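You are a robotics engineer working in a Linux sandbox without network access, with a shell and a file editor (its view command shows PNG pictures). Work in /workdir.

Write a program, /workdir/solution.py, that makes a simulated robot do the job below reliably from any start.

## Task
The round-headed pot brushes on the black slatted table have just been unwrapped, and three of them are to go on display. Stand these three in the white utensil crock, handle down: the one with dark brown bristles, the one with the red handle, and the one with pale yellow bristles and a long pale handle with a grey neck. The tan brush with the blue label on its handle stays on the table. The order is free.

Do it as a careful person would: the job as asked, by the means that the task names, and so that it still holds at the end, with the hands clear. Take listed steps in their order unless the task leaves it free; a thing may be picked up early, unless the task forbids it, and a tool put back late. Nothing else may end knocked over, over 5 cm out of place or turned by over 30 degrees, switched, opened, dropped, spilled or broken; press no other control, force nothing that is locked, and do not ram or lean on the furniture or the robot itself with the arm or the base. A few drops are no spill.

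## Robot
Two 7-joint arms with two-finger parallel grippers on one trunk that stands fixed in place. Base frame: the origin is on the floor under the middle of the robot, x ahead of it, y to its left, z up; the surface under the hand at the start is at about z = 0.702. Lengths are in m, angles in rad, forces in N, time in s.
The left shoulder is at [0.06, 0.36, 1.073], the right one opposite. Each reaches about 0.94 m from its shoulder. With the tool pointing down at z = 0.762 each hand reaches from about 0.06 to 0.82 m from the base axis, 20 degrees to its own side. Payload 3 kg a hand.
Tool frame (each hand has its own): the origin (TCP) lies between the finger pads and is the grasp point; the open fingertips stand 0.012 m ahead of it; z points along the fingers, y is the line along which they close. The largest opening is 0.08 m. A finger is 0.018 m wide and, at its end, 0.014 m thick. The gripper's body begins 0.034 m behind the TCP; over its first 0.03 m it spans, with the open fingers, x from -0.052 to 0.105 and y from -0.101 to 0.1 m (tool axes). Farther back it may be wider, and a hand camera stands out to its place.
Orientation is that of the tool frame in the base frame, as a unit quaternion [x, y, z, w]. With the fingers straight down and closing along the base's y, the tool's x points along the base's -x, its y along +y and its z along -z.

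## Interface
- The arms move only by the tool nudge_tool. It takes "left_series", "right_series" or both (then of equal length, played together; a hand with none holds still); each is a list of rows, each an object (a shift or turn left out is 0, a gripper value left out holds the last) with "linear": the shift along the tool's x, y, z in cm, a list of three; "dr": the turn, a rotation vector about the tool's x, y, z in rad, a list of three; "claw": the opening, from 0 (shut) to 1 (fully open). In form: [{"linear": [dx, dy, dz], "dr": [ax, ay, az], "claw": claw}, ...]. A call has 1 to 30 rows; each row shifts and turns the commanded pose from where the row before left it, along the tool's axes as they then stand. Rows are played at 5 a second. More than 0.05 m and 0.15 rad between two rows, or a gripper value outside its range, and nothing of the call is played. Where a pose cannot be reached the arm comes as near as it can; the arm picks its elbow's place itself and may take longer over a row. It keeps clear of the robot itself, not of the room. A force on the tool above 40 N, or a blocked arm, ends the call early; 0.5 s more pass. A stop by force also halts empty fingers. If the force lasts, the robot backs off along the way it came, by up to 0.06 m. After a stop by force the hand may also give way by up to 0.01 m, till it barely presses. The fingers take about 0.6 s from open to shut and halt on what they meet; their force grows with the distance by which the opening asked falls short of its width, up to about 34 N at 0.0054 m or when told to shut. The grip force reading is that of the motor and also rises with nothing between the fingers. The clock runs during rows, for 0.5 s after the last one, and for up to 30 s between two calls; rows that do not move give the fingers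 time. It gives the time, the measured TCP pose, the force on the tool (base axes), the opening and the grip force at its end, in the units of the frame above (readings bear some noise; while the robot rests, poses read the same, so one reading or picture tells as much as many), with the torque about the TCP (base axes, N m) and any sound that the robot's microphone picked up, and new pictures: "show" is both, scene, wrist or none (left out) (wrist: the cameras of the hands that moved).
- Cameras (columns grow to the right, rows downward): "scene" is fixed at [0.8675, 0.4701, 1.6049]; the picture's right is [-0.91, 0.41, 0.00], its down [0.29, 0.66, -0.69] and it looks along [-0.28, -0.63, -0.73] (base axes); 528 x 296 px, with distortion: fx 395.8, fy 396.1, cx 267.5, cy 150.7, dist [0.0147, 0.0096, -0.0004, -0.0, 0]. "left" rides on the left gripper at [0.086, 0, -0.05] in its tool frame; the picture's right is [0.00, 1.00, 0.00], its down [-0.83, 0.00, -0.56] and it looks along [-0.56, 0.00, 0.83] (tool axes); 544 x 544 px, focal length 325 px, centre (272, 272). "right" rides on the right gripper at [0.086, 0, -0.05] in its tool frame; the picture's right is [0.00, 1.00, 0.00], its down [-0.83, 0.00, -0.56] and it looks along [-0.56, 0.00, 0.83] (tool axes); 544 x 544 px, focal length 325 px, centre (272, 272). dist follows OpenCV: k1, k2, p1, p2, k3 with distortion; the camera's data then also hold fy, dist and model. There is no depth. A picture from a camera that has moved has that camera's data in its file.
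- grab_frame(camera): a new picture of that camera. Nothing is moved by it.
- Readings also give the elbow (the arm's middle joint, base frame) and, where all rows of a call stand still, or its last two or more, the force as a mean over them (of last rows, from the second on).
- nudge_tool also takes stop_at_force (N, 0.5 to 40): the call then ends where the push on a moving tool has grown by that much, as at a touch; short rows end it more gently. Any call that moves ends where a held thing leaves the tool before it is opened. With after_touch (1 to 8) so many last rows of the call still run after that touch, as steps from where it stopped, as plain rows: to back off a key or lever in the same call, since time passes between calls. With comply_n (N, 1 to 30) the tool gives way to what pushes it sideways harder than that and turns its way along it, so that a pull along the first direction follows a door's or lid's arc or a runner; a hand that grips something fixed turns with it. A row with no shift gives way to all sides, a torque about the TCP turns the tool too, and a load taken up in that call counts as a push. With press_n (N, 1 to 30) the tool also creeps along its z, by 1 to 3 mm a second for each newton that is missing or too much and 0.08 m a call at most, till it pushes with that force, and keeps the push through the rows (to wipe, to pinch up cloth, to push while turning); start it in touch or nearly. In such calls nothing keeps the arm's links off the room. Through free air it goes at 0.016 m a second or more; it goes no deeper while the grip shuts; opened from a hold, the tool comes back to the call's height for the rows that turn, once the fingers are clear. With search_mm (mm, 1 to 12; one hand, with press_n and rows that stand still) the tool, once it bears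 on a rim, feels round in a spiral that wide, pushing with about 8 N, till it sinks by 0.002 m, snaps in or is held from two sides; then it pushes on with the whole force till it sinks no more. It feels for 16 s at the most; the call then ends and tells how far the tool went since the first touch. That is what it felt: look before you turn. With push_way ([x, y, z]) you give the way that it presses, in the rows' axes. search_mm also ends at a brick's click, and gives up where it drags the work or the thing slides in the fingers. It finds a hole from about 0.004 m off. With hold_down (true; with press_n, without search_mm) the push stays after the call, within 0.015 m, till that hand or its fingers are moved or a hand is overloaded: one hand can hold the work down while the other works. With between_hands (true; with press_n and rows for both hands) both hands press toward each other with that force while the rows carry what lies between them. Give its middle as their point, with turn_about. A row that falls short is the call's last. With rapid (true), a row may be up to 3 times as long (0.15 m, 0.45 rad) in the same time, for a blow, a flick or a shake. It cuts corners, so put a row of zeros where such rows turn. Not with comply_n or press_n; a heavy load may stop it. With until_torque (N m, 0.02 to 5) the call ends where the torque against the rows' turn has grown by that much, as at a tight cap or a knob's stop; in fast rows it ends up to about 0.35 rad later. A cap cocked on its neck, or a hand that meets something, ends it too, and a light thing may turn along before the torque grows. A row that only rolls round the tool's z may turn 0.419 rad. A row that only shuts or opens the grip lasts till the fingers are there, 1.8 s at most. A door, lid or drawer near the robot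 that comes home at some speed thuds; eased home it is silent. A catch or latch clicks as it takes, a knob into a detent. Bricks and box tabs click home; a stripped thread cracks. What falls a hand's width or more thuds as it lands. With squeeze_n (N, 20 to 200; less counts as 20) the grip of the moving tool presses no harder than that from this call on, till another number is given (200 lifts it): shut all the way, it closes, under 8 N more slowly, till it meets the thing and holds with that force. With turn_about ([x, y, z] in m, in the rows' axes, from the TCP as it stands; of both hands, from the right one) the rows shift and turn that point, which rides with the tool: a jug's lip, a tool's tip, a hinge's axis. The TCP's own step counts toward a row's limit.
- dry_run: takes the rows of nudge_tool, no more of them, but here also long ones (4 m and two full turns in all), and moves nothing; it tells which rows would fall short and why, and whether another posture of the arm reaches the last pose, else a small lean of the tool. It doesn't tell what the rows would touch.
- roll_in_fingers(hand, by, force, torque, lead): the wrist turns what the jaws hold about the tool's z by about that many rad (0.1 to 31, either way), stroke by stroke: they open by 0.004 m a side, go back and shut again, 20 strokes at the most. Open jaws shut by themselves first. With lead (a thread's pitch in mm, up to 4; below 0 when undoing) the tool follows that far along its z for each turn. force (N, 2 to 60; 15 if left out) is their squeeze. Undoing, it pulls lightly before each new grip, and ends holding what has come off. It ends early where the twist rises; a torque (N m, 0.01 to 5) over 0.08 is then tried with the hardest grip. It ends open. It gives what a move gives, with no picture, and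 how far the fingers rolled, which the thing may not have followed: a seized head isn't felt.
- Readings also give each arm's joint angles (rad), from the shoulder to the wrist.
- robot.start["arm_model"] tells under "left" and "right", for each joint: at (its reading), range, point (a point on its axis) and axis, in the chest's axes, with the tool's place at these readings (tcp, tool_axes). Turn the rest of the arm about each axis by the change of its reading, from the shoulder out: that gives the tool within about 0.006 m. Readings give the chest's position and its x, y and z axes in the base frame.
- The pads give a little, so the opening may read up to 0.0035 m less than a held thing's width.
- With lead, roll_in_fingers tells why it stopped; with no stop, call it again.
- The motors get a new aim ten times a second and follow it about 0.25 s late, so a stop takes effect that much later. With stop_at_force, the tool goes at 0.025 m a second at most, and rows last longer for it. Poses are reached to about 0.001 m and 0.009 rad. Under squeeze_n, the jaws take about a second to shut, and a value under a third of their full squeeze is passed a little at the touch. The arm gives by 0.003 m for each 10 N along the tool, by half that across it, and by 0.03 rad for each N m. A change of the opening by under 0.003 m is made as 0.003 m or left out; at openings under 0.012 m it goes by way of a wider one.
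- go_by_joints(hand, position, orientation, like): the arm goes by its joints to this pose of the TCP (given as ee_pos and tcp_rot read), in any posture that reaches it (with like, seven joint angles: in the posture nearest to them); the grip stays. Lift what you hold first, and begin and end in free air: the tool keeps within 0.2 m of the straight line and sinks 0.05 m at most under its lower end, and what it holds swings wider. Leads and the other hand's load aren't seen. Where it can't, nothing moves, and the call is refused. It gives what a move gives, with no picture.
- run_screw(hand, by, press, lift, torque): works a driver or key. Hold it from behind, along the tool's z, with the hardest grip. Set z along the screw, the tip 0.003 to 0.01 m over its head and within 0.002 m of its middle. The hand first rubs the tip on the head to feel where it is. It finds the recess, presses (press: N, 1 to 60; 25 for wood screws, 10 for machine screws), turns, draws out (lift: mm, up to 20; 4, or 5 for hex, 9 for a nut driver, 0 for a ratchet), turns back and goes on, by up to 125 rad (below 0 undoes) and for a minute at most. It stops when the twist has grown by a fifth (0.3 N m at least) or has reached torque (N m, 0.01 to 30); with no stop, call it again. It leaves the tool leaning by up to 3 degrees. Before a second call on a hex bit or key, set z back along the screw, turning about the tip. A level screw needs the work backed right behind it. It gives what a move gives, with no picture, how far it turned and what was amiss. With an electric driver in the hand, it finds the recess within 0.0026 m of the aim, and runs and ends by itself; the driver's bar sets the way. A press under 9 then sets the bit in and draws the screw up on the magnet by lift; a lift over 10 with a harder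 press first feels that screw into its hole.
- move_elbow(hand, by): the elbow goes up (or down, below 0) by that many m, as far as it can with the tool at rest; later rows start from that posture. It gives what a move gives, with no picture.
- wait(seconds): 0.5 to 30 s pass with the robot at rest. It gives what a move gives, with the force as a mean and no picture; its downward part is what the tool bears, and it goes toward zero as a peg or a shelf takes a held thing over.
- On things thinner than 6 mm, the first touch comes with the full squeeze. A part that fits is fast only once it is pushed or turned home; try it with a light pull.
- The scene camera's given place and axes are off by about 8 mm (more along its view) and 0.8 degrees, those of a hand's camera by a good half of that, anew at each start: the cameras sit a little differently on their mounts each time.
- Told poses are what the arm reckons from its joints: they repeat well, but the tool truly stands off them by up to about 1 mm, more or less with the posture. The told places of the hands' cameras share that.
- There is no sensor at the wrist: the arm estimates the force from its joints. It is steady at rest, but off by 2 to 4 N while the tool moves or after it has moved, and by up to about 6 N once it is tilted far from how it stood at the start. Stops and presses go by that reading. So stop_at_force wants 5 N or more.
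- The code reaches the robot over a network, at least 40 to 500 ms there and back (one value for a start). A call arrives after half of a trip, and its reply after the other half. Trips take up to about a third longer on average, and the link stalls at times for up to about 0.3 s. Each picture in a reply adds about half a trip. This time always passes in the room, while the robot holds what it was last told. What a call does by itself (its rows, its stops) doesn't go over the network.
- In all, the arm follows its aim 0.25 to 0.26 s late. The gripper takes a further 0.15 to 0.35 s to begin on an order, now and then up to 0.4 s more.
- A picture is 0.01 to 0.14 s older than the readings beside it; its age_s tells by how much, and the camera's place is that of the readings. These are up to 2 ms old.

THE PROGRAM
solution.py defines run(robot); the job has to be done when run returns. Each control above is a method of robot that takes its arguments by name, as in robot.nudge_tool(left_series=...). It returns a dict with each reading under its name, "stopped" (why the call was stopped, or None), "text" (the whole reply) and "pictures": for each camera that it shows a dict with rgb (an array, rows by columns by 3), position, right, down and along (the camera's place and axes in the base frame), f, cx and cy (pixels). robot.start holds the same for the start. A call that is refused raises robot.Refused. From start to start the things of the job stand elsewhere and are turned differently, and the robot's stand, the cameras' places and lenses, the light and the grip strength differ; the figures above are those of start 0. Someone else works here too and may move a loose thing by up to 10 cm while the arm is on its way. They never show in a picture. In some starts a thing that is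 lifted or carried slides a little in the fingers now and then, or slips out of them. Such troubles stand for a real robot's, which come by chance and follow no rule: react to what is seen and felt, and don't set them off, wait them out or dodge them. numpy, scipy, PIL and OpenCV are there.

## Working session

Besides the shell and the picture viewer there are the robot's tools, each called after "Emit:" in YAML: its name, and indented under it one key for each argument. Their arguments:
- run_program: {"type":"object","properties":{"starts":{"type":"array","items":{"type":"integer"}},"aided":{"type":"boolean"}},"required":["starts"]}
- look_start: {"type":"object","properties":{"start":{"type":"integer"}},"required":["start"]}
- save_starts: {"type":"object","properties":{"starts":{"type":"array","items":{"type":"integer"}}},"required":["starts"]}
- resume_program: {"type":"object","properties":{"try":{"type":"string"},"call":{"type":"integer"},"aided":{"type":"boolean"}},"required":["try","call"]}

Start 0 reads:
clock: 0.0
left_ee_pos: [0.4931, 0.172, 1.073]
left_tcp_rot: [0.0, 1.0, 0.0, -0.001]
left_wrist_force: [0.0, 0.0, 0.0]
left_wrist_torque: [0.0, 0.0, 0.0]
left_grip_width: 0.0799
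left_grip_force: 0.0
left_joint angles: [0.286, -0.225, 0.119, 2.314, 0.03, 1.052, 0.386]
left_elbow: [0.066, 0.348, 1.3991]
right_ee_pos: [0.5217, -0.2159, 1.1239]
right_tcp_rot: [0.0, 1.0, 0.0, 0.0]
right_wrist_force: [0.0, 0.0, 0.0]
right_wrist_torque: [0.0, 0.0, 0.0]
right_grip_width: 0.0799
right_grip_force: 0.0
right_joint angles: [0.164, -0.23, 0.129, 2.185, 0.031, 1.185, 0.278]
right_elbow: [0.0661, -0.3479, 1.3991]
chest position: [0.0001, 0.0, 1.073]
chest axes: [[1.0, -0.0002, 0.0], [0.0002, 1.0, 0.0], [0.0, 0.0, 1.0]]
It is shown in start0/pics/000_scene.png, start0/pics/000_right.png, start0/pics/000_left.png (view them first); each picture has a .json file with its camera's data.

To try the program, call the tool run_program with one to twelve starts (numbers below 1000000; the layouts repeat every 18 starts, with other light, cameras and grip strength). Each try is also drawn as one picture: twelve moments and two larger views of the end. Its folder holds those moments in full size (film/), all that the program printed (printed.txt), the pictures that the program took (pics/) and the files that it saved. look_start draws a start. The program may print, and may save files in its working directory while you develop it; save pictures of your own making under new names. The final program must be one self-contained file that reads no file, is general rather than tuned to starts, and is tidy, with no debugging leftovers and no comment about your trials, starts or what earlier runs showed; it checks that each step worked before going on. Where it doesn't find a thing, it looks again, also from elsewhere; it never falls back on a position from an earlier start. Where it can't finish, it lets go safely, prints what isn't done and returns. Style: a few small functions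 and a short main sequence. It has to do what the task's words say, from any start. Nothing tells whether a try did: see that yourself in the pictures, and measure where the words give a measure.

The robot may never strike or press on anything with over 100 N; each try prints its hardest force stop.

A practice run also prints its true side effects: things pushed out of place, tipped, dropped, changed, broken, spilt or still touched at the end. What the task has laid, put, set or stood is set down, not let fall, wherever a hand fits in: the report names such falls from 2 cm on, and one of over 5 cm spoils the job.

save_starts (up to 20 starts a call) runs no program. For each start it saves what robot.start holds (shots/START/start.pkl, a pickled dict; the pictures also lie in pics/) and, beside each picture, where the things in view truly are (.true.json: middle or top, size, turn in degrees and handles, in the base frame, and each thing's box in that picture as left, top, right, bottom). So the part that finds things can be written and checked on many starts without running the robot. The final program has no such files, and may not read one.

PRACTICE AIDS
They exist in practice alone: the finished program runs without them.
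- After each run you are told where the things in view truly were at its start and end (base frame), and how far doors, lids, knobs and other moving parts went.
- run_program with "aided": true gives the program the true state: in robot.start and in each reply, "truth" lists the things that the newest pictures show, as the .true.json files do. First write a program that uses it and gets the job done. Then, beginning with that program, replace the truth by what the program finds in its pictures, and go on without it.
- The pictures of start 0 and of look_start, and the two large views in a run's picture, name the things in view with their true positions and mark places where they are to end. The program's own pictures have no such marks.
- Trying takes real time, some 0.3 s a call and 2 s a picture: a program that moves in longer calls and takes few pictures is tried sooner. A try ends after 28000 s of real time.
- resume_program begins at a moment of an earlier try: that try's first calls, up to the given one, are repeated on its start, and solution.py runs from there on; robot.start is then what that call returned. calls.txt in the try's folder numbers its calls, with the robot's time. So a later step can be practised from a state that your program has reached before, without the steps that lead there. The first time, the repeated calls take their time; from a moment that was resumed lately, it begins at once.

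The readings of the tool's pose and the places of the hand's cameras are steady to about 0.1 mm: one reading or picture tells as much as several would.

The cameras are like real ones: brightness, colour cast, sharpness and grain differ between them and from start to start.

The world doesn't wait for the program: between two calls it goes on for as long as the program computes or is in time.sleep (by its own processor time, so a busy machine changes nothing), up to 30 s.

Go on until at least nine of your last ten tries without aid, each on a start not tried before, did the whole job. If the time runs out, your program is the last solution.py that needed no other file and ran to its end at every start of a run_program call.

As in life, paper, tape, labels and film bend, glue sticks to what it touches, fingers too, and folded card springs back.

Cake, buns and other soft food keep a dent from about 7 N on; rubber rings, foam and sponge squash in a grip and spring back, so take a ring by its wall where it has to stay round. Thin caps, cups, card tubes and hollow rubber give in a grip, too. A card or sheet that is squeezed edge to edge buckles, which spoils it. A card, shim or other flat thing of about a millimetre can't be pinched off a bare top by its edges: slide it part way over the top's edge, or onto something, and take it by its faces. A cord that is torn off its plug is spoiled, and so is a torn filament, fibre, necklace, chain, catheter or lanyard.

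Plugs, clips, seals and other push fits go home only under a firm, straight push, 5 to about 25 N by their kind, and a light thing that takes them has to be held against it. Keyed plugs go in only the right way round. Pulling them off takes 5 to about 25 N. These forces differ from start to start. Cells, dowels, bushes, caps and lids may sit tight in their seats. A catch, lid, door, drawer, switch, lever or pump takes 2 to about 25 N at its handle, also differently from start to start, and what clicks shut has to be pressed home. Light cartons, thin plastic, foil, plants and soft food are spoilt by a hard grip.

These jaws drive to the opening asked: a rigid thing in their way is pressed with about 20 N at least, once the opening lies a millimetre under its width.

```bash
cd /workdir; ls -laR . | head -50; cat start0/pics/*.json; nproc; free -g; python3 -c "import cv2, scipy, numpy; print(cv2.__version__, scipy.__version__, numpy.__version__)"; pip list 2>/dev/null
```

```text
.:
total 16
drwxr-xr-x  4 agent agent 4096 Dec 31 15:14 .
drwxr-xr-x 22 root  root  4096 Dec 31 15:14 ..
drwxr-xr-x  2 agent agent 4096 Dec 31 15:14 pics
drwxr-xr-x  3 agent agent 4096 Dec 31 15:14 start0

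./pics:
total 8
drwxr-xr-x 2 agent agent 4096 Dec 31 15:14 .
drwxr-xr-x 4 agent agent 4096 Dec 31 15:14 ..

./start0:
total 12
drwxr-xr-x 3 agent agent 4096 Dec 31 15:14 .
drwxr-xr-x 4 agent agent 4096 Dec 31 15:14 ..
drwxr-xr-x 2 agent agent 4096 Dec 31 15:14 pics

./start0/pics:
total 1100
drwxr-xr-x 2 agent agent   4096 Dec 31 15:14 .
drwxr-xr-x 3 agent agent   4096 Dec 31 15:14 ..
-rw-r--r-- 1 agent agent    191 Jan  1  1970 000_left.json
-rw-r--r-- 1 agent agent 438165 Jan  1  1970 000_left.png
-rw-r--r-- 1 agent agent    197 Jan  1  1970 000_right.json
-rw-r--r-- 1 agent agent 422806 Jan  1  1970 000_right.png
-rw-r--r-- 1 agent agent    272 Jan  1  1970 000_scene.json
-rw-r--r-- 1 agent agent 239706 Jan  1  1970 000_scene.png
{"position": [0.4069, 0.1715, 1.123], "right": [0.0, 1.0, 0.0003], "down": [0.8283, -0.0002, 0.5603], "along": [0.5603, 0.0003, -0.8283], "f": 325.4, "cx": 272.0, "cy": 272.0, "age_s": 0.038}{"position": [0.4364, -0.2155, 1.1734], "right": [0.0002, 1.0, -0.0005], "down": [0.8276, 0.0001, 0.5613], "along": [0.5613, -0.0005, -0.8276], "f": 325.4, "cx": 272.0, "cy": 272.0, "age_s": 0.036}{"position": [0.8675, 0.4701, 1.6049], "right": [-0.914, 0.4057, 0.0], "down": [0.295, 0.6646, -0.6865], "along": [-0.2785, -0.6275, -0.7271], "f": 395.8, "cx": 267.5, "cy": 150.7, "fy": 396.1, "dist": [0.0147, 0.0096, -0.0004, -0.0, 0], "model": "radial", "age_s": 0.033}2
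               total        used        free      shared  buff/cache   available
Mem:               3           0           3           0           0           3
Swap:              0           0           0
4.12.0 1.16.1 2.3.5
```

View /workdir/start0/pics/000_scene.png

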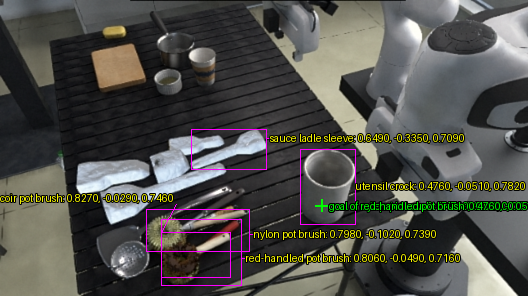

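View /workdir/start0/pics/000_left.png

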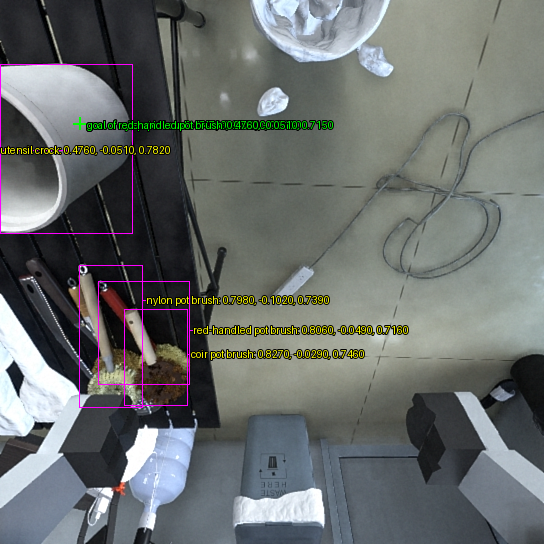

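View /workdir/start0/pics/000_right.png

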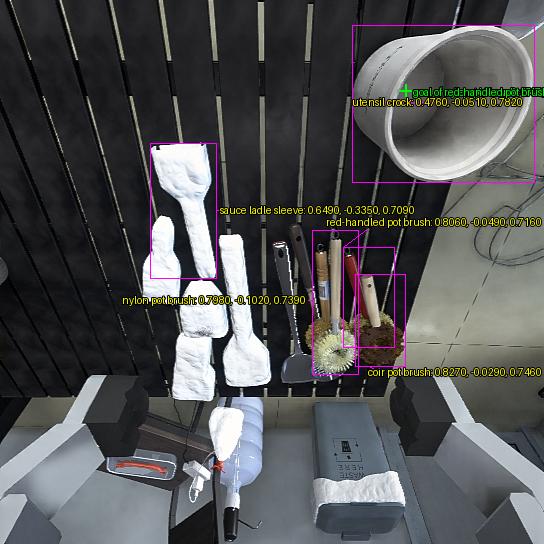

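Emit:
save_starts:
  starts: [0,1,2,3,4,5,6,7,8,9,10,11,12,13,14,15,16,17]

```text
shots/0: start.pkl, pics/000_scene.true.json, pics/000_right.true.json, pics/000_left.true.json
shots/1: start.pkl, pics/000_scene.true.json, pics/000_right.true.json, pics/000_left.true.json
shots/2: start.pkl, pics/000_scene.true.json, pics/000_right.true.json, pics/000_left.true.json
shots/3: start.pkl, pics/000_scene.true.json, pics/000_right.true.json, pics/000_left.true.json
shots/4: start.pkl, pics/000_scene.true.json, pics/000_right.true.json, pics/000_left.true.json
shots/5: start.pkl, pics/000_scene.true.json, pics/000_right.true.json, pics/000_left.true.json
shots/6: start.pkl, pics/000_scene.true.json, pics/000_right.true.json, pics/000_left.true.json
shots/7: start.pkl, pics/000_scene.true.json, pics/000_right.true.json, pics/000_left.true.json
shots/8: start.pkl, pics/000_scene.true.json, pics/000_right.true.json, pics/000_left.true.json
shots/9: start.pkl, pics/000_scene.true.json, pics/000_right.true.json, pics/000_left.true.json
shots/10: start.pkl, pics/000_scene.true.json, pics/000_right.true.json, pics/000_left.true.json
shots/11: start.pkl, pics/000_scene.true.json, pics/000_right.true.json, pics/000_left.true.json
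shots/12: start.pkl, pics/000_scene.true.json, pics/000_right.true.json, pics/000_left.true.json
shots/13: start.pkl, pics/000_scene.true.json, pics/000_right.true.json, pics/000_left.true.json
shots/14: start.pkl, pics/000_scene.true.json, pics/000_right.true.json, pics/000_left.true.json
shots/15: start.pkl, pics/000_scene.true.json, pics/000_right.true.json, pics/000_left.true.json
shots/16: start.pkl, pics/000_scene.true.json, pics/000_right.true.json, pics/000_left.true.json
shots/17: start.pkl, pics/000_scene.true.json, pics/000_right.true.json, pics/000_left.true.json
```

```bash
cd /workdir; ls -R shots/0; cat shots/0/pics/*.true.json; python3 -c "
import pickle
d=pickle.load(open('shots/0/start.pkl','rb'))
for k,v in d.items():
    if k=='pictures':
        for c,p in v.items(): print(c,{a:(b if a!='rgb' else b.shape) for a,b in p.items()})
    else: print(k,repr(v))
"
```

```text
shots/0:
pics
start.pkl

shots/0/pics:
000_left.json
000_left.png
000_left.true.json
000_right.json
000_right.png
000_right.true.json
000_scene.json
000_scene.png
000_scene.true.json
{"time_s": 0.0, "things": [{"name": "coir pot brush", "centre": [0.827, -0.029, 0.746], "size": [0.175, 0.08, 0.033], "yaw": 16.0, "tilt": 17, "foot_top_z": [0.704, 0.788], "box": [124, 309, 187, 405]}, {"name": "utensil crock", "centre": [0.476, -0.051, 0.782], "size": [0.125, 0.122, 0.16], "yaw": -22.0, "tilt": 0, "foot_top_z": [0.702, 0.862], "box": [0, 64, 132, 233]}, {"name": "nylon pot brush", "centre": [0.798, -0.102, 0.739], "size": [0.269, 0.08, 0.033], "yaw": 4.0, "tilt": 19, "foot_top_z": [0.683, 0.795], "box": [79, 265, 142, 407]}, {"name": "red-handled pot brush", "centre": [0.806, -0.049, 0.716], "size": [0.235, 0.08, 0.033], "yaw": 21.0, "tilt": 3, "foot_top_z": [0.694, 0.738], "box": [98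, 281, 189, 384]}, {"name": "sauce ladle sleeve", "centre": [0.649, -0.335, 0.709], "corners": [[0.765, -0.339, 0.703], [0.764, -0.316, 0.703], [0.535, -0.306, 0.713], [0.54, -0.377, 0.702]], "top_z": 0.735}]}{"time_s": 0.0, "things": [{"name": "coir pot brush", "centre": [0.827, -0.029, 0.746], "size": [0.175, 0.08, 0.033], "yaw": 16.0, "tilt": 17, "foot_top_z": [0.704, 0.788], "box": [355, 274, 405, 366]}, {"name": "utensil crock", "centre": [0.476, -0.051, 0.782], "size": [0.125, 0.122, 0.16], "yaw": -22.0, "tilt": 0, "foot_top_z": [0.702, 0.862], "box": [352, 25, 534, 182]}, {"name": "nylon pot brush", "centre": [0.798, -0.102, 0.739], "size": [0.269, 0.08, 0.033], "yaw": 4.0, "tilt": 19, "foot_top_z": [0.683, 0.795], "box": [312, 230, 358, 374]}, {"name": "red-handled pot brush", "centre": [0.806, -0.049, 0.716], "size": [0.235, 0.08, 0.033], "yaw": 21.0, "tilt": 3, "foot_top_z": [0.694, 0.738], "box": [343, 247, 394, 347]}, {"name": "sauce ladle sleeve", "centre": [0.649, -0.335, 0.709], "corners": [[0.765, -0.339, 0.703], [0.764, -0.316, 0.703], [0.535, -0.306, 0.713], [0.54, -0.377, 0.702]], "top_z": 0.735, "box": [150, 143, 216, 278]}]}{"time_s": 0.0, "things": [{"name": "coir pot brush", "centre": [0.827, -0.029, 0.746], "size": [0.175, 0.08, 0.033], "yaw": 16.0, "tilt": 17, "foot_top_z": [0.704, 0.788], "box": [161, 232, 230, 277]}, {"name": "utensil crock", "centre": [0.476, -0.051, 0.782], "size": [0.125, 0.122, 0.16], "yaw": -22.0, "tilt": 0, "foot_top_z": [0.702, 0.862], "box": [300, 149, 355, 224]}, {"name": "nylon pot brush", "centre": [0.798, -0.102, 0.739], "size": [0.269, 0.08, 0.033], "yaw": 4.0, "tilt": 19, "foot_top_z": [0.683, 0.795], "box": [146, 209, 249, 251]}, {"name": "red-handled pot brush", "centre": [0.806, -0.049, 0.716], "size": [0.235,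 0.08, 0.033], "yaw": 21.0, "tilt": 3, "foot_top_z": [0.694, 0.738], "box": [161, 219, 241, 285]}, {"name": "sauce ladle sleeve", "centre": [0.649, -0.335, 0.709], "corners": [[0.765, -0.339, 0.703], [0.764, -0.316, 0.703], [0.535, -0.306, 0.713], [0.54, -0.377, 0.702]], "top_z": 0.735, "box": [191, 129, 266, 169]}]}stopped None
text 'clock: 0.0\nleft_ee_pos: [0.4931, 0.172, 1.073]\nleft_tcp_rot: [0.0, 1.0, 0.0, -0.001]\nleft_wrist_force: [0.0, 0.0, 0.0]\nleft_wrist_torque: [0.0, 0.0, 0.0]\nleft_grip_width: 0.0799\nleft_grip_force: 0.0\nleft_joint angles: [0.286, -0.225, 0.119, 2.314, 0.03, 1.052, 0.386]\nleft_elbow: [0.066, 0.348, 1.3991]\nright_ee_pos: [0.5217, -0.2159, 1.1239]\nright_tcp_rot: [0.0, 1.0, 0.0, 0.0]\nright_wrist_force: [0.0, 0.0, 0.0]\nright_wrist_torque: [0.0, 0.0, 0.0]\nright_grip_width: 0.0799\nright_grip_force: 0.0\nright_joint angles: [0.164, -0.23, 0.129, 2.185, 0.031, 1.185, 0.278]\nright_elbow: [0.0661, -0.3479, 1.3991]\nchest position: [0.0001, 0.0, 1.073]\nchest axes: [[1.0, -0.0002, 0.0], [0.0002, 1.0, 0.0], [0.0, 0.0, 1.0]]'
clock 0.0
left_ee_pos [0.4931, 0.172, 1.073]
left_tcp_rot [0.0, 1.0, 0.0, -0.001]
left_wrist_force [0.0, 0.0, 0.0]
left_wrist_torque [0.0, 0.0, 0.0]
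left_grip_width 0.0799
left_grip_force 0.0
left_joint angles [0.286, -0.225, 0.119, 2.314, 0.03, 1.052, 0.386]
left_elbow [0.066, 0.348, 1.3991]
right_ee_pos [0.5217, -0.2159, 1.1239]
right_tcp_rot [0.0, 1.0, 0.0, 0.0]
right_wrist_force [0.0, 0.0, 0.0]
right_wrist_torque [0.0, 0.0, 0.0]
right_grip_width 0.0799
right_grip_force 0.0
right_joint angles [0.164, -0.23, 0.129, 2.185, 0.031, 1.185, 0.278]
right_elbow [0.0661, -0.3479, 1.3991]
chest position [0.0001, 0.0, 1.073]
chest axes [[1.0, -0.0002, 0.0], [0.0002, 1.0, 0.0], [0.0, 0.0, 1.0]]
scene {'position': array([0.8675, 0.4701, 1.6049]), 'right': array([-0.914 ,  0.4057,  0.    ]), 'down': array([ 0.295 ,  0.6646, -0.6865]), 'along': array([-0.2785, -0.6275, -0.7271]), 'f': 395.8, 'cx': 267.5, 'cy': 150.7, 'fy': 396.1, 'dist': array([ 0.0147,  0.0096, -0.0004, -0.    ,  0.    ]), 'model': 'radial', 'age_s': 0.033, 'rgb': (296, 528, 3)}
right {'position': array([ 0.4364, -0.2155,  1.1734]), 'right': array([ 2.e-04,  1.e+00, -5.e-04]), 'down': array([8.276e-01, 1.000e-04, 5.613e-01]), 'along': array([ 5.613e-01, -5.000e-04, -8.276e-01]), 'f': 325.4, 'cx': 272.0, 'cy': 272.0, 'age_s': 0.036, 'rgb': (544, 544, 3)}
left {'position': array([0.4069, 0.1715, 1.123 ]), 'right': array([0.e+00, 1.e+00, 3.e-04]), 'down': array([ 8.283e-01, -2.000e-04,  5.603e-01]), 'along': array([ 5.603e-01,  3.000e-04, -8.283e-01]), 'f': 325.4, 'cx': 272.0, 'cy': 272.0, 'age_s': 0.038, 'rgb': (544, 544, 3)}
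arm_model {'left': {'at': [0.28554, -0.22567, 0.11798, 2.31483, 0.03037, 1.05331, 0.38589], 'range': [[-2.86234, 2.86234], [-1.72788, 1.72788], [-2.86234, 2.86234], [0.10472, 3.03687], [-2.86234, 2.86234], [-0.57596, 3.12414], [-3.64774, 2.07694]], 'point': [[0.06, 0.36, 0.0], [0.06, 0.36, 0.0], [-0.0078, 0.3799, 0.308], [0.066, 0.3481, 0.3263], [0.4119, 0.205, 0.2072], [0.4119, 0.205, 0.2072], [0.4932, 0.172, 0.1]], 'axis': [[0.0, 0.0, -1.0], [0.2817, 0.9595, 0.0], [0.2147, -0.063, -0.9746], [0.3899, 0.9205, 0.0264], [-0.8043, 0.3264, 0.4966], [0.376, 0.9266, 0.0], [0.002, -0.0008, 1.0]], 'slides': [False, False, False, False, False, False, False], 'tcp': [0.493, 0.1721, 0.0], 'tool_axes': [[-1.0, -0.0004, 0.002], [-0.0004, 1.0, 0.0008], [-0.002, 0.0008, -1.0]]}, 'right': {'at': [0.16406, -0.22986, 0.12863, 2.1855, 0.03142, 1.18508, 0.27698], 'range': [[-2.86234, 2.86234], [-1.72788, 1.72788], [-2.86234, 2.86234], [0.10472, 3.03687], [-2.86234, 2.86234], [-0.57596, 3.12414], [-3.64774, 2.07694]], 'point': [[0.06, -0.36, 0.0], [0.06, -0.36, 0.0], [-0.011, -0.3718, 0.3077], [0.0658, -0.3483, 0.3263], [0.4371, -0.2399, 0.258], [0.4371, -0.2399, 0.258], [0.5217, -0.2158, 0.1509]], 'axis': [[0.0, 0.0, 1.0], [-0.1633, 0.9866, 0.0], [-0.2248, -0.0372, 0.9737], [-0.2851, 0.958, -0.0292], [0.8908, 0.2536, -0.377], [-0.2739, 0.9618, -0.0001], [-0.0007, -0.0003, -1.0]], 'slides': [False, False, False, False, False, False, False], 'tcp': [0.5216, -0.2158, 0.0509], 'tool_axes': [[-1.0, -0.0004, 0.0007], [-0.0004, 1.0, -0.0003], [-0.0007, -0.0003, -1.0]]}}
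```

```bash
cd /workdir; mkdir -p tmp; cat > tmp/mont.py <<'E'
import pickle,cv2,numpy as np
ims=[]
for s in range(18):
    d=pickle.load(open(f'shots/{s}/start.pkl','rb'))
    im=d['pictures']['scene']['rgb'].copy()
    cv2.putText(im,str(s),(5,20),0,0.7,(255,255,0),2)
    ims.append(im)
for k in range(2):
    m=np.vstack([np.hstack(ims[k*9+r*3:k*9+r*3+3]) for r in range(3)])
    cv2.imwrite(f'tmp/scene{k}.png',m[...,::-1])
E
python3 tmp/mont.py
```

```text
(no output)
```

View /workdir/tmp/scene0.png

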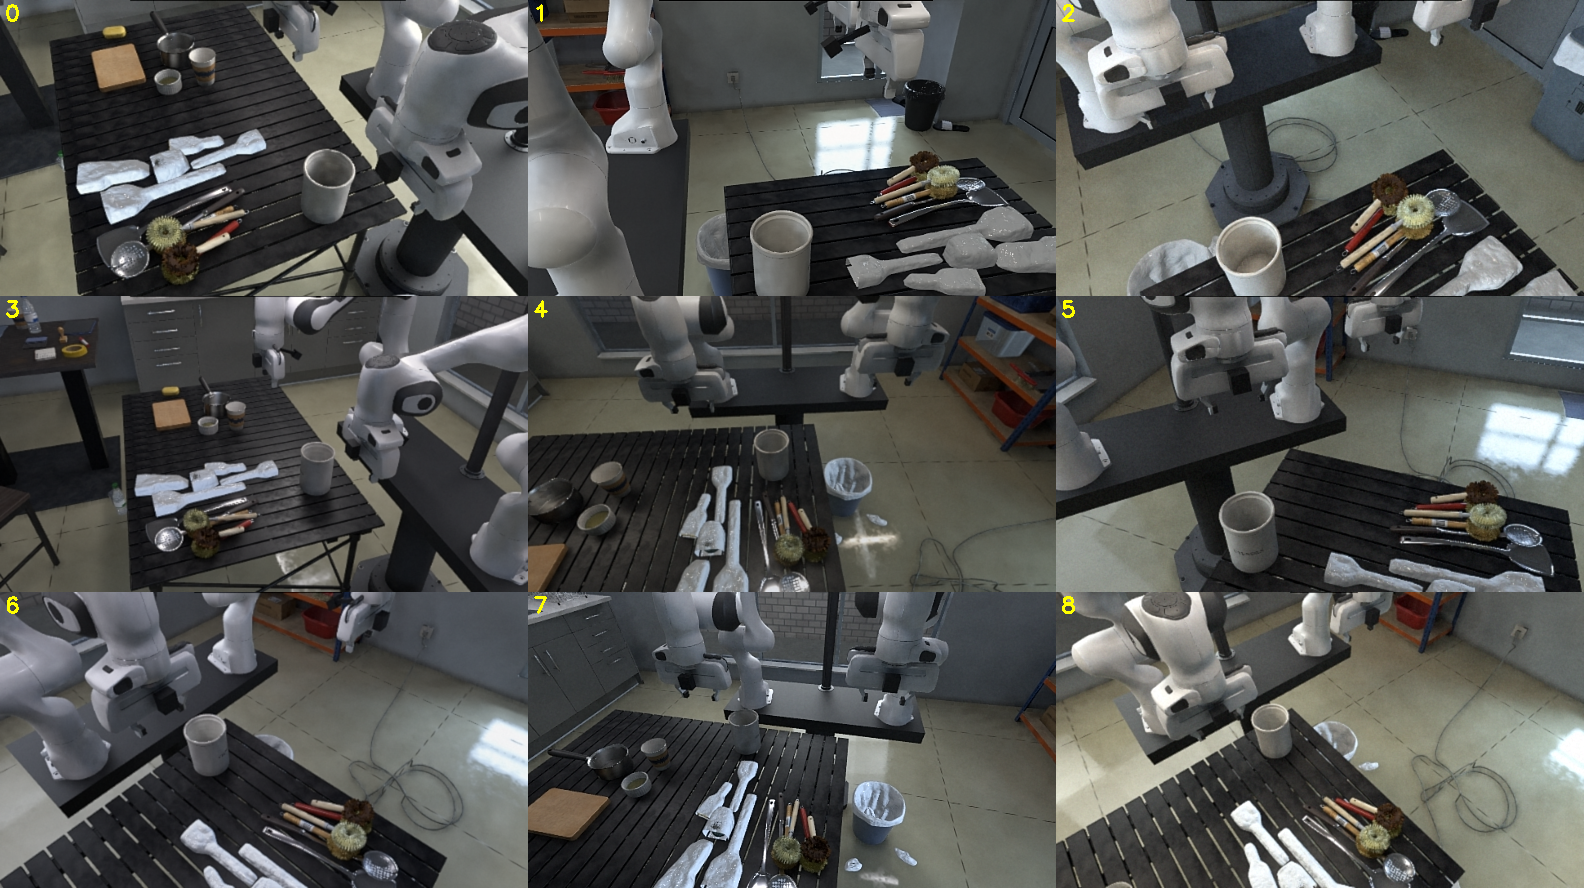

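View /workdir/tmp/scene1.png

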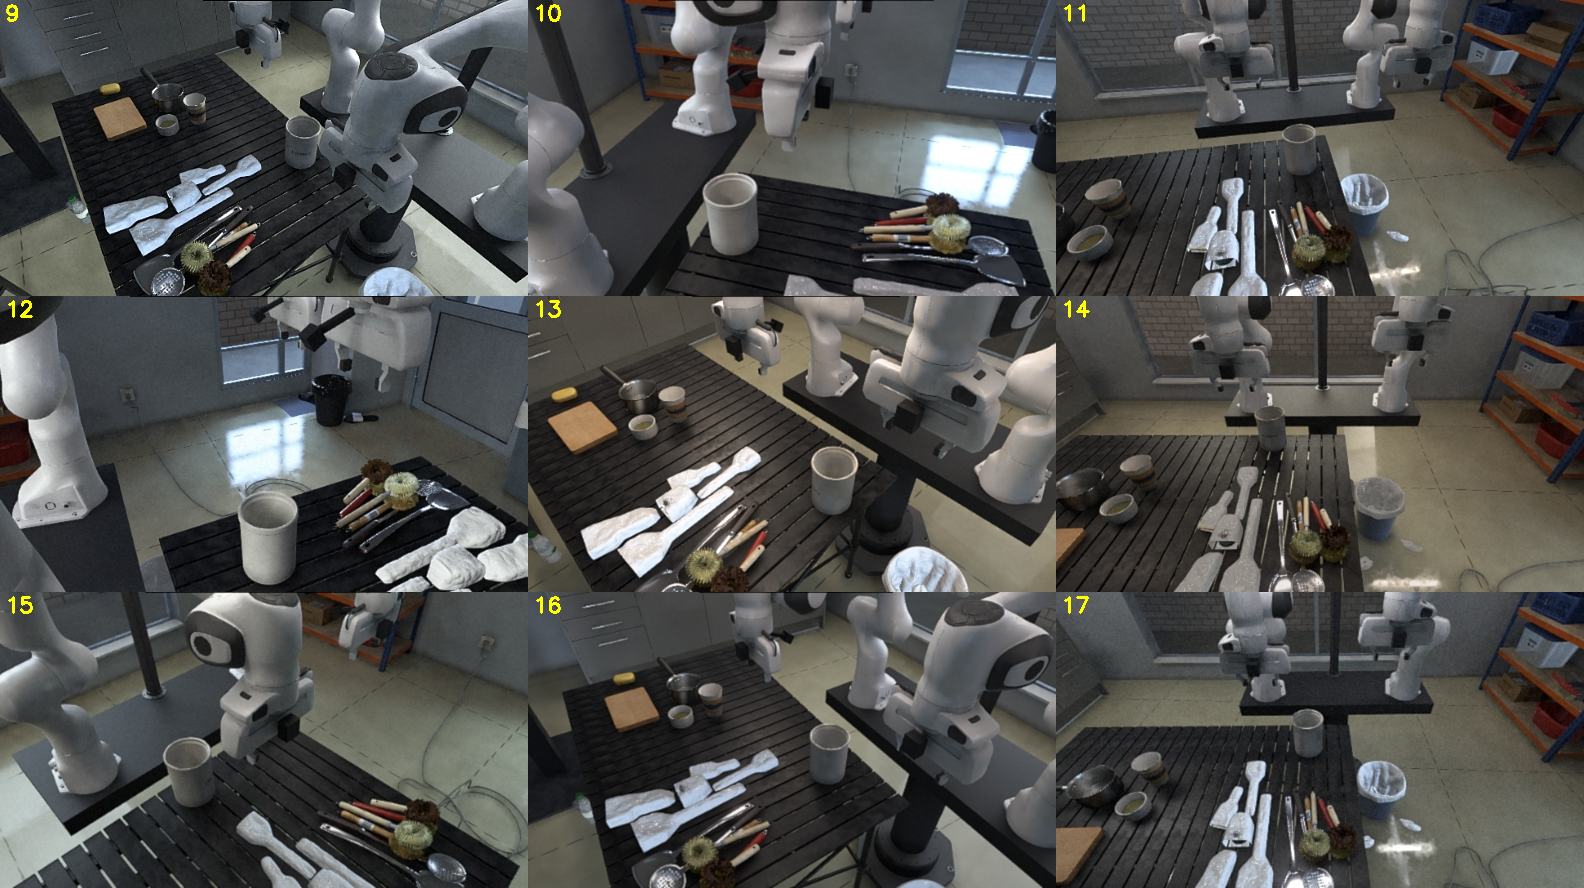

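```bash
cd /workdir; cat > tmp/tr.py <<'E'
import json,pickle,numpy as np
for s in range(18):
    T={}
    for c in ['scene','left','right']:
        for t in json.load(open(f'shots/{s}/pics/000_{c}.true.json'))['things']: T[t['name']]=t
    d=pickle.load(open(f'shots/{s}/start.pkl','rb'))
    print(s,d['left_ee_pos'],d['right_ee_pos'],d['left_tcp_rot'],d['right_tcp_rot'],d['chest position'],d['pictures']['right']['f'],d['pictures']['left']['f'],d['pictures']['right']['rgb'].shape, list(d['pictures']['right'].keys()))
    for n,t in sorted(T.items()):
        print('   ',n,t['centre'],t.get('size'),t.get('yaw'),t.get('tilt'),t.get('foot_top_z'))
E
python3 tmp/tr.py
cat > tmp/mont2.py <<'E'
import pickle,cv2,numpy as np
ims=[]
for s in range(18):
    d=pickle.load(open(f'shots/{s}/start.pkl','rb'))
    im=d['pictures']['right']['rgb'].copy()
    cv2.putText(im,str(s),(5,20),0,0.7,(255,255,0),2)
    ims.append(im)
for k in range(3):
    m=np.vstack([np.hstack(ims[k*6+r*3:k*6+r*3+3]) for r in range(2)])
    cv2.imwrite(f'tmp/right{k}.png',m[...,::-1])
E
python3 tmp/mont2.py
```

```text
0 [0.4931, 0.172, 1.073] [0.5217, -0.2159, 1.1239] [0.0, 1.0, 0.0, -0.001] [0.0, 1.0, 0.0, 0.0] [0.0001, 0.0, 1.073] 325.4 325.4 (544, 544, 3) ['position', 'right', 'down', 'along', 'f', 'cx', 'cy', 'age_s', 'rgb']
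    coir pot brush [0.827, -0.029, 0.746] [0.175, 0.08, 0.033] 16.0 17 [0.704, 0.788]
    nylon pot brush [0.798, -0.102, 0.739] [0.269, 0.08, 0.033] 4.0 19 [0.683, 0.795]
    red-handled pot brush [0.806, -0.049, 0.716] [0.235, 0.08, 0.033] 21.0 3 [0.694, 0.738]
    sauce ladle sleeve [0.649, -0.335, 0.709] None None None None
    utensil crock [0.476, -0.051, 0.782] [0.125, 0.122, 0.16] -22.0 0 [0.702, 0.862]
1 [0.6293, 0.1632, 1.1247] [0.5707, -0.2304, 1.145] [0.001, 1.0, 0.0, 0.0] [0.0, 1.0, 0.0, 0.0] [0.0, 0.0, 1.0729] 325.4 325.4 (544, 544, 3) ['position', 'right', 'down', 'along', 'f', 'cx', 'cy', 'age_s', 'rgb']
    coir pot brush [0.827, 0.021, 0.746] [0.175, 0.08, 0.033] 16.0 17 [0.704, 0.788]
    nylon pot brush [0.798, -0.052, 0.739] [0.269, 0.08, 0.033] 4.0 19 [0.683, 0.795]
    red-handled pot brush [0.806, 0.001, 0.716] [0.235, 0.08, 0.033] 21.0 3 [0.694, 0.738]
    sauce ladle sleeve [0.649, -0.285, 0.709] None None None None
    utensil crock [0.38, -0.284, 0.782] [0.125, 0.122, 0.16] 86.0 0 [0.702, 0.862]
2 [0.6268, 0.2932, 1.139] [0.5301, -0.2134, 1.0907] [0.0, 1.0, 0.0, 0.0] [-0.001, 1.0, 0.0, 0.001] [-0.0, -0.0001, 1.0729] 325.4 325.4 (544, 544, 3) ['position', 'right', 'down', 'along', 'f', 'cx', 'cy', 'age_s', 'rgb']
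    coir pot brush [0.679, 0.127, 0.746] [0.175, 0.08, 0.033] 106.0 17 [0.704, 0.788]
    nylon pot brush [0.752, 0.098, 0.739] [0.269, 0.08, 0.033] 94.0 19 [0.683, 0.795]
    red-handled pot brush [0.699, 0.106, 0.716] [0.235, 0.08, 0.033] 111.0 3 [0.694, 0.738]
    utensil crock [0.693, -0.19, 0.782] [0.125, 0.122, 0.16] -43.0 0 [0.702, 0.862]
3 [0.4764, 0.218, 1.0842] [0.5788, -0.24, 1.1385] [0.0, 1.0, 0.0, 0.0] [0.001, 1.0, 0.0, -0.001] [0.0001, -0.0001, 1.0731] 325.4 325.4 (544, 544, 3) ['position', 'right', 'down', 'along', 'f', 'cx', 'cy', 'age_s', 'rgb']
    coir pot brush [0.827, 0.021, 0.746] [0.175, 0.08, 0.033] 16.0 17 [0.704, 0.788]
    nylon pot brush [0.798, -0.052, 0.739] [0.269, 0.08, 0.033] 4.0 19 [0.683, 0.795]
    red-handled pot brush [0.806, 0.001, 0.716] [0.235, 0.08, 0.033] 21.0 3 [0.694, 0.738]
    sauce ladle sleeve [0.649, -0.285, 0.709] None None None None
    utensil crock [0.421, -0.153, 0.782] [0.125, 0.122, 0.16] 70.0 0 [0.702, 0.862]
4 [0.6405, 0.2357, 1.1481] [0.6356, -0.2881, 1.0856] [0.0, 1.0, 0.0, 0.0] [0.0, 1.0, 0.0, 0.0] [-0.0001, -0.0001, 1.073] 325.4 325.4 (544, 544, 3) ['position', 'right', 'down', 'along', 'f', 'cx', 'cy', 'age_s', 'rgb']
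    coir pot brush [0.827, 0.021, 0.746] [0.175, 0.08, 0.033] 16.0 17 [0.704, 0.788]
    flat brush sleeve [0.728, -0.35, 0.71] None None None None
    laundry brush [0.827, -0.288, 0.714] [0.08, 0.064, 0.024] 2.0 0 [0.702, 0.726]
    laundry brush sleeve [0.822, -0.289, 0.718] None None None None
    nylon pot brush [0.798, -0.052, 0.739] [0.269, 0.08, 0.033] 4.0 19 [0.683, 0.795]
    red-handled pot brush [0.806, 0.001, 0.716] [0.235, 0.08, 0.033] 21.0 3 [0.694, 0.738]
    sauce ladle sleeve [0.649, -0.285, 0.709] None None None None
    utensil crock [0.541, -0.09, 0.782] [0.125, 0.122, 0.16] -141.0 0 [0.702, 0.862]
5 [0.3636, 0.4715, 1.1093] [0.5211, 0.0526, 1.1494] [0.0, 1.0, 0.0, -0.001] [0.0, 1.0, 0.0, 0.0] [-0.0001, 0.0001, 1.0729] 325.4 325.4 (544, 544, 3) ['position', 'right', 'down', 'along', 'f', 'cx', 'cy', 'age_s', 'rgb']
    coir pot brush [0.641, 0.6, 0.746] [0.175, 0.08, 0.033] 61.0 16 [0.704, 0.788]
    nylon pot brush [0.672, 0.528, 0.739] [0.269, 0.08, 0.033] 49.0 19 [0.683, 0.795]
    red-handled pot brush [0.64, 0.57, 0.716] [0.235, 0.08, 0.033] 66.0 3 [0.694, 0.738]
    utensil crock [0.532, 0.028, 0.782] [0.125, 0.122, 0.16] 66.0 0 [0.702, 0.862]
6 [0.6179, 0.2548, 1.1115] [0.4733, -0.2656, 1.1167] [0.001, 1.0, 0.001, 0.0] [0.0, 1.0, 0.0, 0.0] [0.0, -0.0, 1.0728] 325.4 325.4 (544, 544, 3) ['position', 'right', 'down', 'along', 'f', 'cx', 'cy', 'age_s', 'rgb']
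    coir pot brush [0.777, 0.021, 0.746] [0.175, 0.08, 0.033] 16.0 17 [0.704, 0.788]
    nylon pot brush [0.748, -0.052, 0.739] [0.269, 0.08, 0.033] 4.0 19 [0.683, 0.795]
    red-handled pot brush [0.756, 0.001, 0.716] [0.235, 0.08, 0.033] 21.0 3 [0.694, 0.738]
    sauce ladle sleeve [0.599, -0.285, 0.709] None None None None
    utensil crock [0.343, -0.08, 0.782] [0.125, 0.122, 0.16] 113.0 0 [0.702, 0.862]
7 [0.6001, 0.2046, 1.1479] [0.6023, -0.3048, 1.0999] [0.001, 1.0, 0.0, 0.0] [0.001, 1.0, 0.0, 0.0] [0.0001, 0.0001, 1.0729] 325.4 325.4 (544, 544, 3) ['position', 'right', 'down', 'along', 'f', 'cx', 'cy', 'age_s', 'rgb']
    coir pot brush [0.777, 0.071, 0.746] [0.175, 0.08, 0.033] 16.0 17 [0.704, 0.788]
    flat brush sleeve [0.678, -0.3, 0.71] None None None None
    laundry brush [0.777, -0.238, 0.714] [0.08, 0.064, 0.024] 2.0 0 [0.702, 0.726]
    laundry brush sleeve [0.772, -0.239, 0.718] None None None None
    nylon pot brush [0.748, -0.002, 0.739] [0.269, 0.08, 0.033] 4.0 19 [0.683, 0.795]
    red-handled pot brush [0.756, 0.051, 0.716] [0.235, 0.08, 0.033] 21.0 3 [0.694, 0.738]
    sauce ladle sleeve [0.599, -0.235, 0.709] None None None None
    utensil crock [0.367, -0.292, 0.782] [0.125, 0.122, 0.16] -174.0 0 [0.702, 0.862]
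8 [0.4904, 0.1829, 1.1101] [0.5419, -0.2999, 1.104] [0.0, 1.0, 0.0, 0.0] [-0.001, 1.0, -0.001, 0.0] [0.0001, 0.0, 1.0729] 325.4 325.4 (544, 544, 3) ['position', 'right', 'down', 'along', 'f', 'cx', 'cy', 'age_s', 'rgb']
    coir pot brush [0.827, -0.029, 0.746] [0.175, 0.08, 0.033] 16.0 17 [0.704, 0.788]
    flat brush sleeve [0.728, -0.4, 0.71] None None None None
    nylon pot brush [0.798, -0.102, 0.739] [0.269, 0.08, 0.033] 4.0 19 [0.683, 0.795]
    red-handled pot brush [0.806, -0.049, 0.716] [0.235, 0.08, 0.033] 21.0 3 [0.694, 0.738]
    sauce ladle sleeve [0.649, -0.335, 0.709] None None None None
    utensil crock [0.393, -0.106, 0.782] [0.125, 0.122, 0.16] -173.0 0 [0.702, 0.862]
9 [0.5806, 0.1707, 1.0744] [0.5188, -0.2953, 1.141] [0.0, 1.0, 0.0, 0.0] [0.0, 1.0, 0.0, 0.0] [0.0, 0.0002, 1.0727] 325.4 325.4 (544, 544, 3) ['position', 'right', 'down', 'along', 'f', 'cx', 'cy', 'age_s', 'rgb']
    coir pot brush [0.827, 0.021, 0.746] [0.175, 0.08, 0.033] 16.0 17 [0.704, 0.788]
    nylon pot brush [0.798, -0.052, 0.739] [0.269, 0.08, 0.033] 4.0 19 [0.683, 0.795]
    red-handled pot brush [0.806, 0.001, 0.716] [0.235, 0.08, 0.033] 21.0 3 [0.694, 0.738]
    sauce ladle sleeve [0.649, -0.285, 0.709] None None None None
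    utensil crock [0.378, -0.221, 0.782] [0.125, 0.122, 0.16] 141.0 0 [0.702, 0.862]
10 [0.5221, 0.2042, 1.1636] [0.5066, -0.2525, 1.1385] [0.0, 1.0, 0.0, 0.001] [0.0, 1.0, 0.0, 0.0] [-0.0002, -0.0001, 1.0731] 325.4 325.4 (544, 544, 3) ['position', 'right', 'down', 'along', 'f', 'cx', 'cy', 'age_s', 'rgb']
    coir pot brush [0.777, 0.071, 0.746] [0.175, 0.08, 0.033] 16.0 17 [0.704, 0.788]
    nylon pot brush [0.748, -0.002, 0.739] [0.269, 0.08, 0.033] 4.0 19 [0.683, 0.795]
    red-handled pot brush [0.756, 0.051, 0.716] [0.235, 0.08, 0.033] 21.0 3 [0.694, 0.738]
    sauce ladle sleeve [0.599, -0.235, 0.709] None None None None
    utensil crock [0.316, -0.114, 0.782] [0.125, 0.122, 0.16] 147.0 0 [0.702, 0.862]
11 [0.6082, 0.3102, 1.0889] [0.5159, -0.1891, 1.0802] [0.0, 1.0, 0.0, 0.0] [0.001, 1.0, 0.0, -0.001] [0.0, -0.0001, 1.073] 325.4 325.4 (544, 544, 3) ['position', 'right', 'down', 'along', 'f', 'cx', 'cy', 'age_s', 'rgb']
    coir pot brush [0.827, 0.021, 0.746] [0.175, 0.08, 0.033] 16.0 17 [0.704, 0.788]
    nylon pot brush [0.798, -0.052, 0.739] [0.269, 0.08, 0.033] 4.0 19 [0.683, 0.795]
    red-handled pot brush [0.806, 0.001, 0.716] [0.235, 0.08, 0.033] 21.0 3 [0.694, 0.738]
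    sauce ladle sleeve [0.649, -0.285, 0.709] None None None None
    utensil crock [0.476, -0.028, 0.782] [0.125, 0.122, 0.16] 168.0 0 [0.702, 0.862]
12 [0.6299, 0.231, 1.1203] [0.5442, -0.1514, 1.1783] [0.001, 1.0, 0.0, 0.0] [-0.001, 1.0, 0.0, 0.001] [0.0, -0.0001, 1.073] 325.4 325.4 (544, 544, 3) ['position', 'right', 'down', 'along', 'f', 'cx', 'cy', 'age_s', 'rgb']
    coir pot brush [0.777, 0.071, 0.746] [0.175, 0.08, 0.033] 16.0 17 [0.704, 0.788]
    nylon pot brush [0.748, -0.002, 0.739] [0.269, 0.08, 0.033] 4.0 19 [0.683, 0.795]
    red-handled pot brush [0.756, 0.051, 0.716] [0.235, 0.08, 0.033] 21.0 3 [0.694, 0.738]
    utensil crock [0.431, -0.039, 0.782] [0.125, 0.122, 0.16] 64.0 0 [0.702, 0.862]
13 [0.532, 0.2406, 1.1726] [0.502, -0.226, 1.0942] [0.0, 1.0, 0.0, 0.0] [-0.001, 1.0, 0.0, 0.0] [-0.0, -0.0, 1.0729] 325.4 325.4 (544, 544, 3) ['position', 'right', 'down', 'along', 'f', 'cx', 'cy', 'age_s', 'rgb']
    coir pot brush [0.777, 0.021, 0.746] [0.175, 0.08, 0.033] 16.0 17 [0.704, 0.788]
    flat brush sleeve [0.678, -0.35, 0.71] None None None None
    nylon pot brush [0.748, -0.052, 0.739] [0.269, 0.08, 0.033] 4.0 19 [0.683, 0.795]
    red-handled pot brush [0.756, 0.001, 0.716] [0.235, 0.08, 0.033] 21.0 3 [0.694, 0.738]
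    sauce ladle sleeve [0.599, -0.285, 0.709] None None None None
    utensil crock [0.436, 0.013, 0.782] [0.125, 0.122, 0.16] 60.0 0 [0.702, 0.862]
14 [0.5829, 0.2333, 1.1607] [0.6055, -0.2481, 1.0951] [0.0, 1.0, -0.001, 0.0] [0.001, 1.0, 0.0, 0.0] [0.0001, -0.0, 1.073] 325.4 325.4 (544, 544, 3) ['position', 'right', 'down', 'along', 'f', 'cx', 'cy', 'age_s', 'rgb']
    coir pot brush [0.827, 0.021, 0.746] [0.175, 0.08, 0.033] 16.0 17 [0.704, 0.788]
    flat brush sleeve [0.728, -0.35, 0.71] None None None None
    laundry brush [0.827, -0.288, 0.714] [0.08, 0.064, 0.024] 2.0 0 [0.702, 0.726]
    laundry brush sleeve [0.822, -0.289, 0.718] None None None None
    nylon pot brush [0.798, -0.052, 0.739] [0.269, 0.08, 0.033] 4.0 19 [0.683, 0.795]
    red-handled pot brush [0.806, 0.001, 0.716] [0.235, 0.08, 0.033] 21.0 3 [0.694, 0.738]
    sauce ladle sleeve [0.649, -0.285, 0.709] None None None None
    utensil crock [0.342, -0.223, 0.782] [0.125, 0.122, 0.16] 87.0 0 [0.702, 0.862]
15 [0.5181, 0.266, 1.0907] [0.5986, -0.1594, 1.0923] [0.0, 1.0, 0.0, 0.0] [0.0, 1.0, 0.0, 0.001] [0.0001, 0.0, 1.0731] 325.4 325.4 (544, 544, 3) ['position', 'right', 'down', 'along', 'f', 'cx', 'cy', 'age_s', 'rgb']
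    coir pot brush [0.777, 0.171, 0.746] [0.175, 0.08, 0.033] 16.0 16 [0.704, 0.788]
    flat brush sleeve [0.678, -0.2, 0.71] None None None None
    laundry brush [0.775, -0.139, 0.738] [0.08, 0.064, 0.024] 5.0 0 [0.726, 0.75]
    laundry brush sleeve [0.772, -0.139, 0.718] None None None None
    nylon pot brush [0.748, 0.098, 0.739] [0.269, 0.08, 0.033] 4.0 19 [0.683, 0.795]
    red-handled pot brush [0.756, 0.151, 0.716] [0.235, 0.08, 0.033] 21.0 3 [0.694, 0.738]
    sauce ladle sleeve [0.599, -0.135, 0.709] None None None None
    utensil crock [0.295, -0.169, 0.782] [0.125, 0.122, 0.16] 126.0 0 [0.702, 0.862]
16 [0.4871, 0.2257, 1.1123] [0.5712, -0.2722, 1.0865] [0.001, 1.0, 0.0, 0.0] [0.001, 1.0, 0.0, 0.0] [0.0001, -0.0, 1.0731] 325.4 325.4 (544, 544, 3) ['position', 'right', 'down', 'along', 'f', 'cx', 'cy', 'age_s', 'rgb']
    coir pot brush [0.827, 0.021, 0.746] [0.175, 0.08, 0.033] 16.0 17 [0.704, 0.788]
    flat brush sleeve [0.728, -0.35, 0.71] None None None None
    laundry brush [0.825, -0.289, 0.738] [0.08, 0.064, 0.024] 5.0 0 [0.726, 0.75]
    laundry brush sleeve [0.822, -0.289, 0.718] None None None None
    nylon pot brush [0.798, -0.052, 0.739] [0.269, 0.08, 0.033] 4.0 19 [0.683, 0.795]
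    red-handled pot brush [0.806, 0.001, 0.716] [0.235, 0.08, 0.033] 21.0 3 [0.694, 0.738]
    sauce ladle sleeve [0.649, -0.285, 0.709] None None None None
    utensil crock [0.409, -0.142, 0.782] [0.125, 0.122, 0.16] -65.0 0 [0.702, 0.862]
17 [0.5145, 0.132, 1.1546] [0.5185, -0.268, 1.0748] [0.001, 1.0, 0.0, 0.0] [0.0, 1.0, 0.0, 0.0] [0.0, 0.0001, 1.0732] 325.4 325.4 (544, 544, 3) ['position', 'right', 'down', 'along', 'f', 'cx', 'cy', 'age_s', 'rgb']
    coir pot brush [0.827, -0.029, 0.746] [0.175, 0.08, 0.033] 16.0 17 [0.704, 0.788]
    flat brush sleeve [0.728, -0.4, 0.71] None None None None
    nylon pot brush [0.798, -0.102, 0.739] [0.269, 0.08, 0.033] 4.0 19 [0.683, 0.795]
    red-handled pot brush [0.806, -0.049, 0.716] [0.235, 0.08, 0.033] 21.0 3 [0.694, 0.738]
    sauce ladle sleeve [0.649, -0.335, 0.709] None None None None
    utensil crock [0.432, -0.133, 0.782] [0.125, 0.122, 0.16] -77.0 0 [0.702, 0.862]
```

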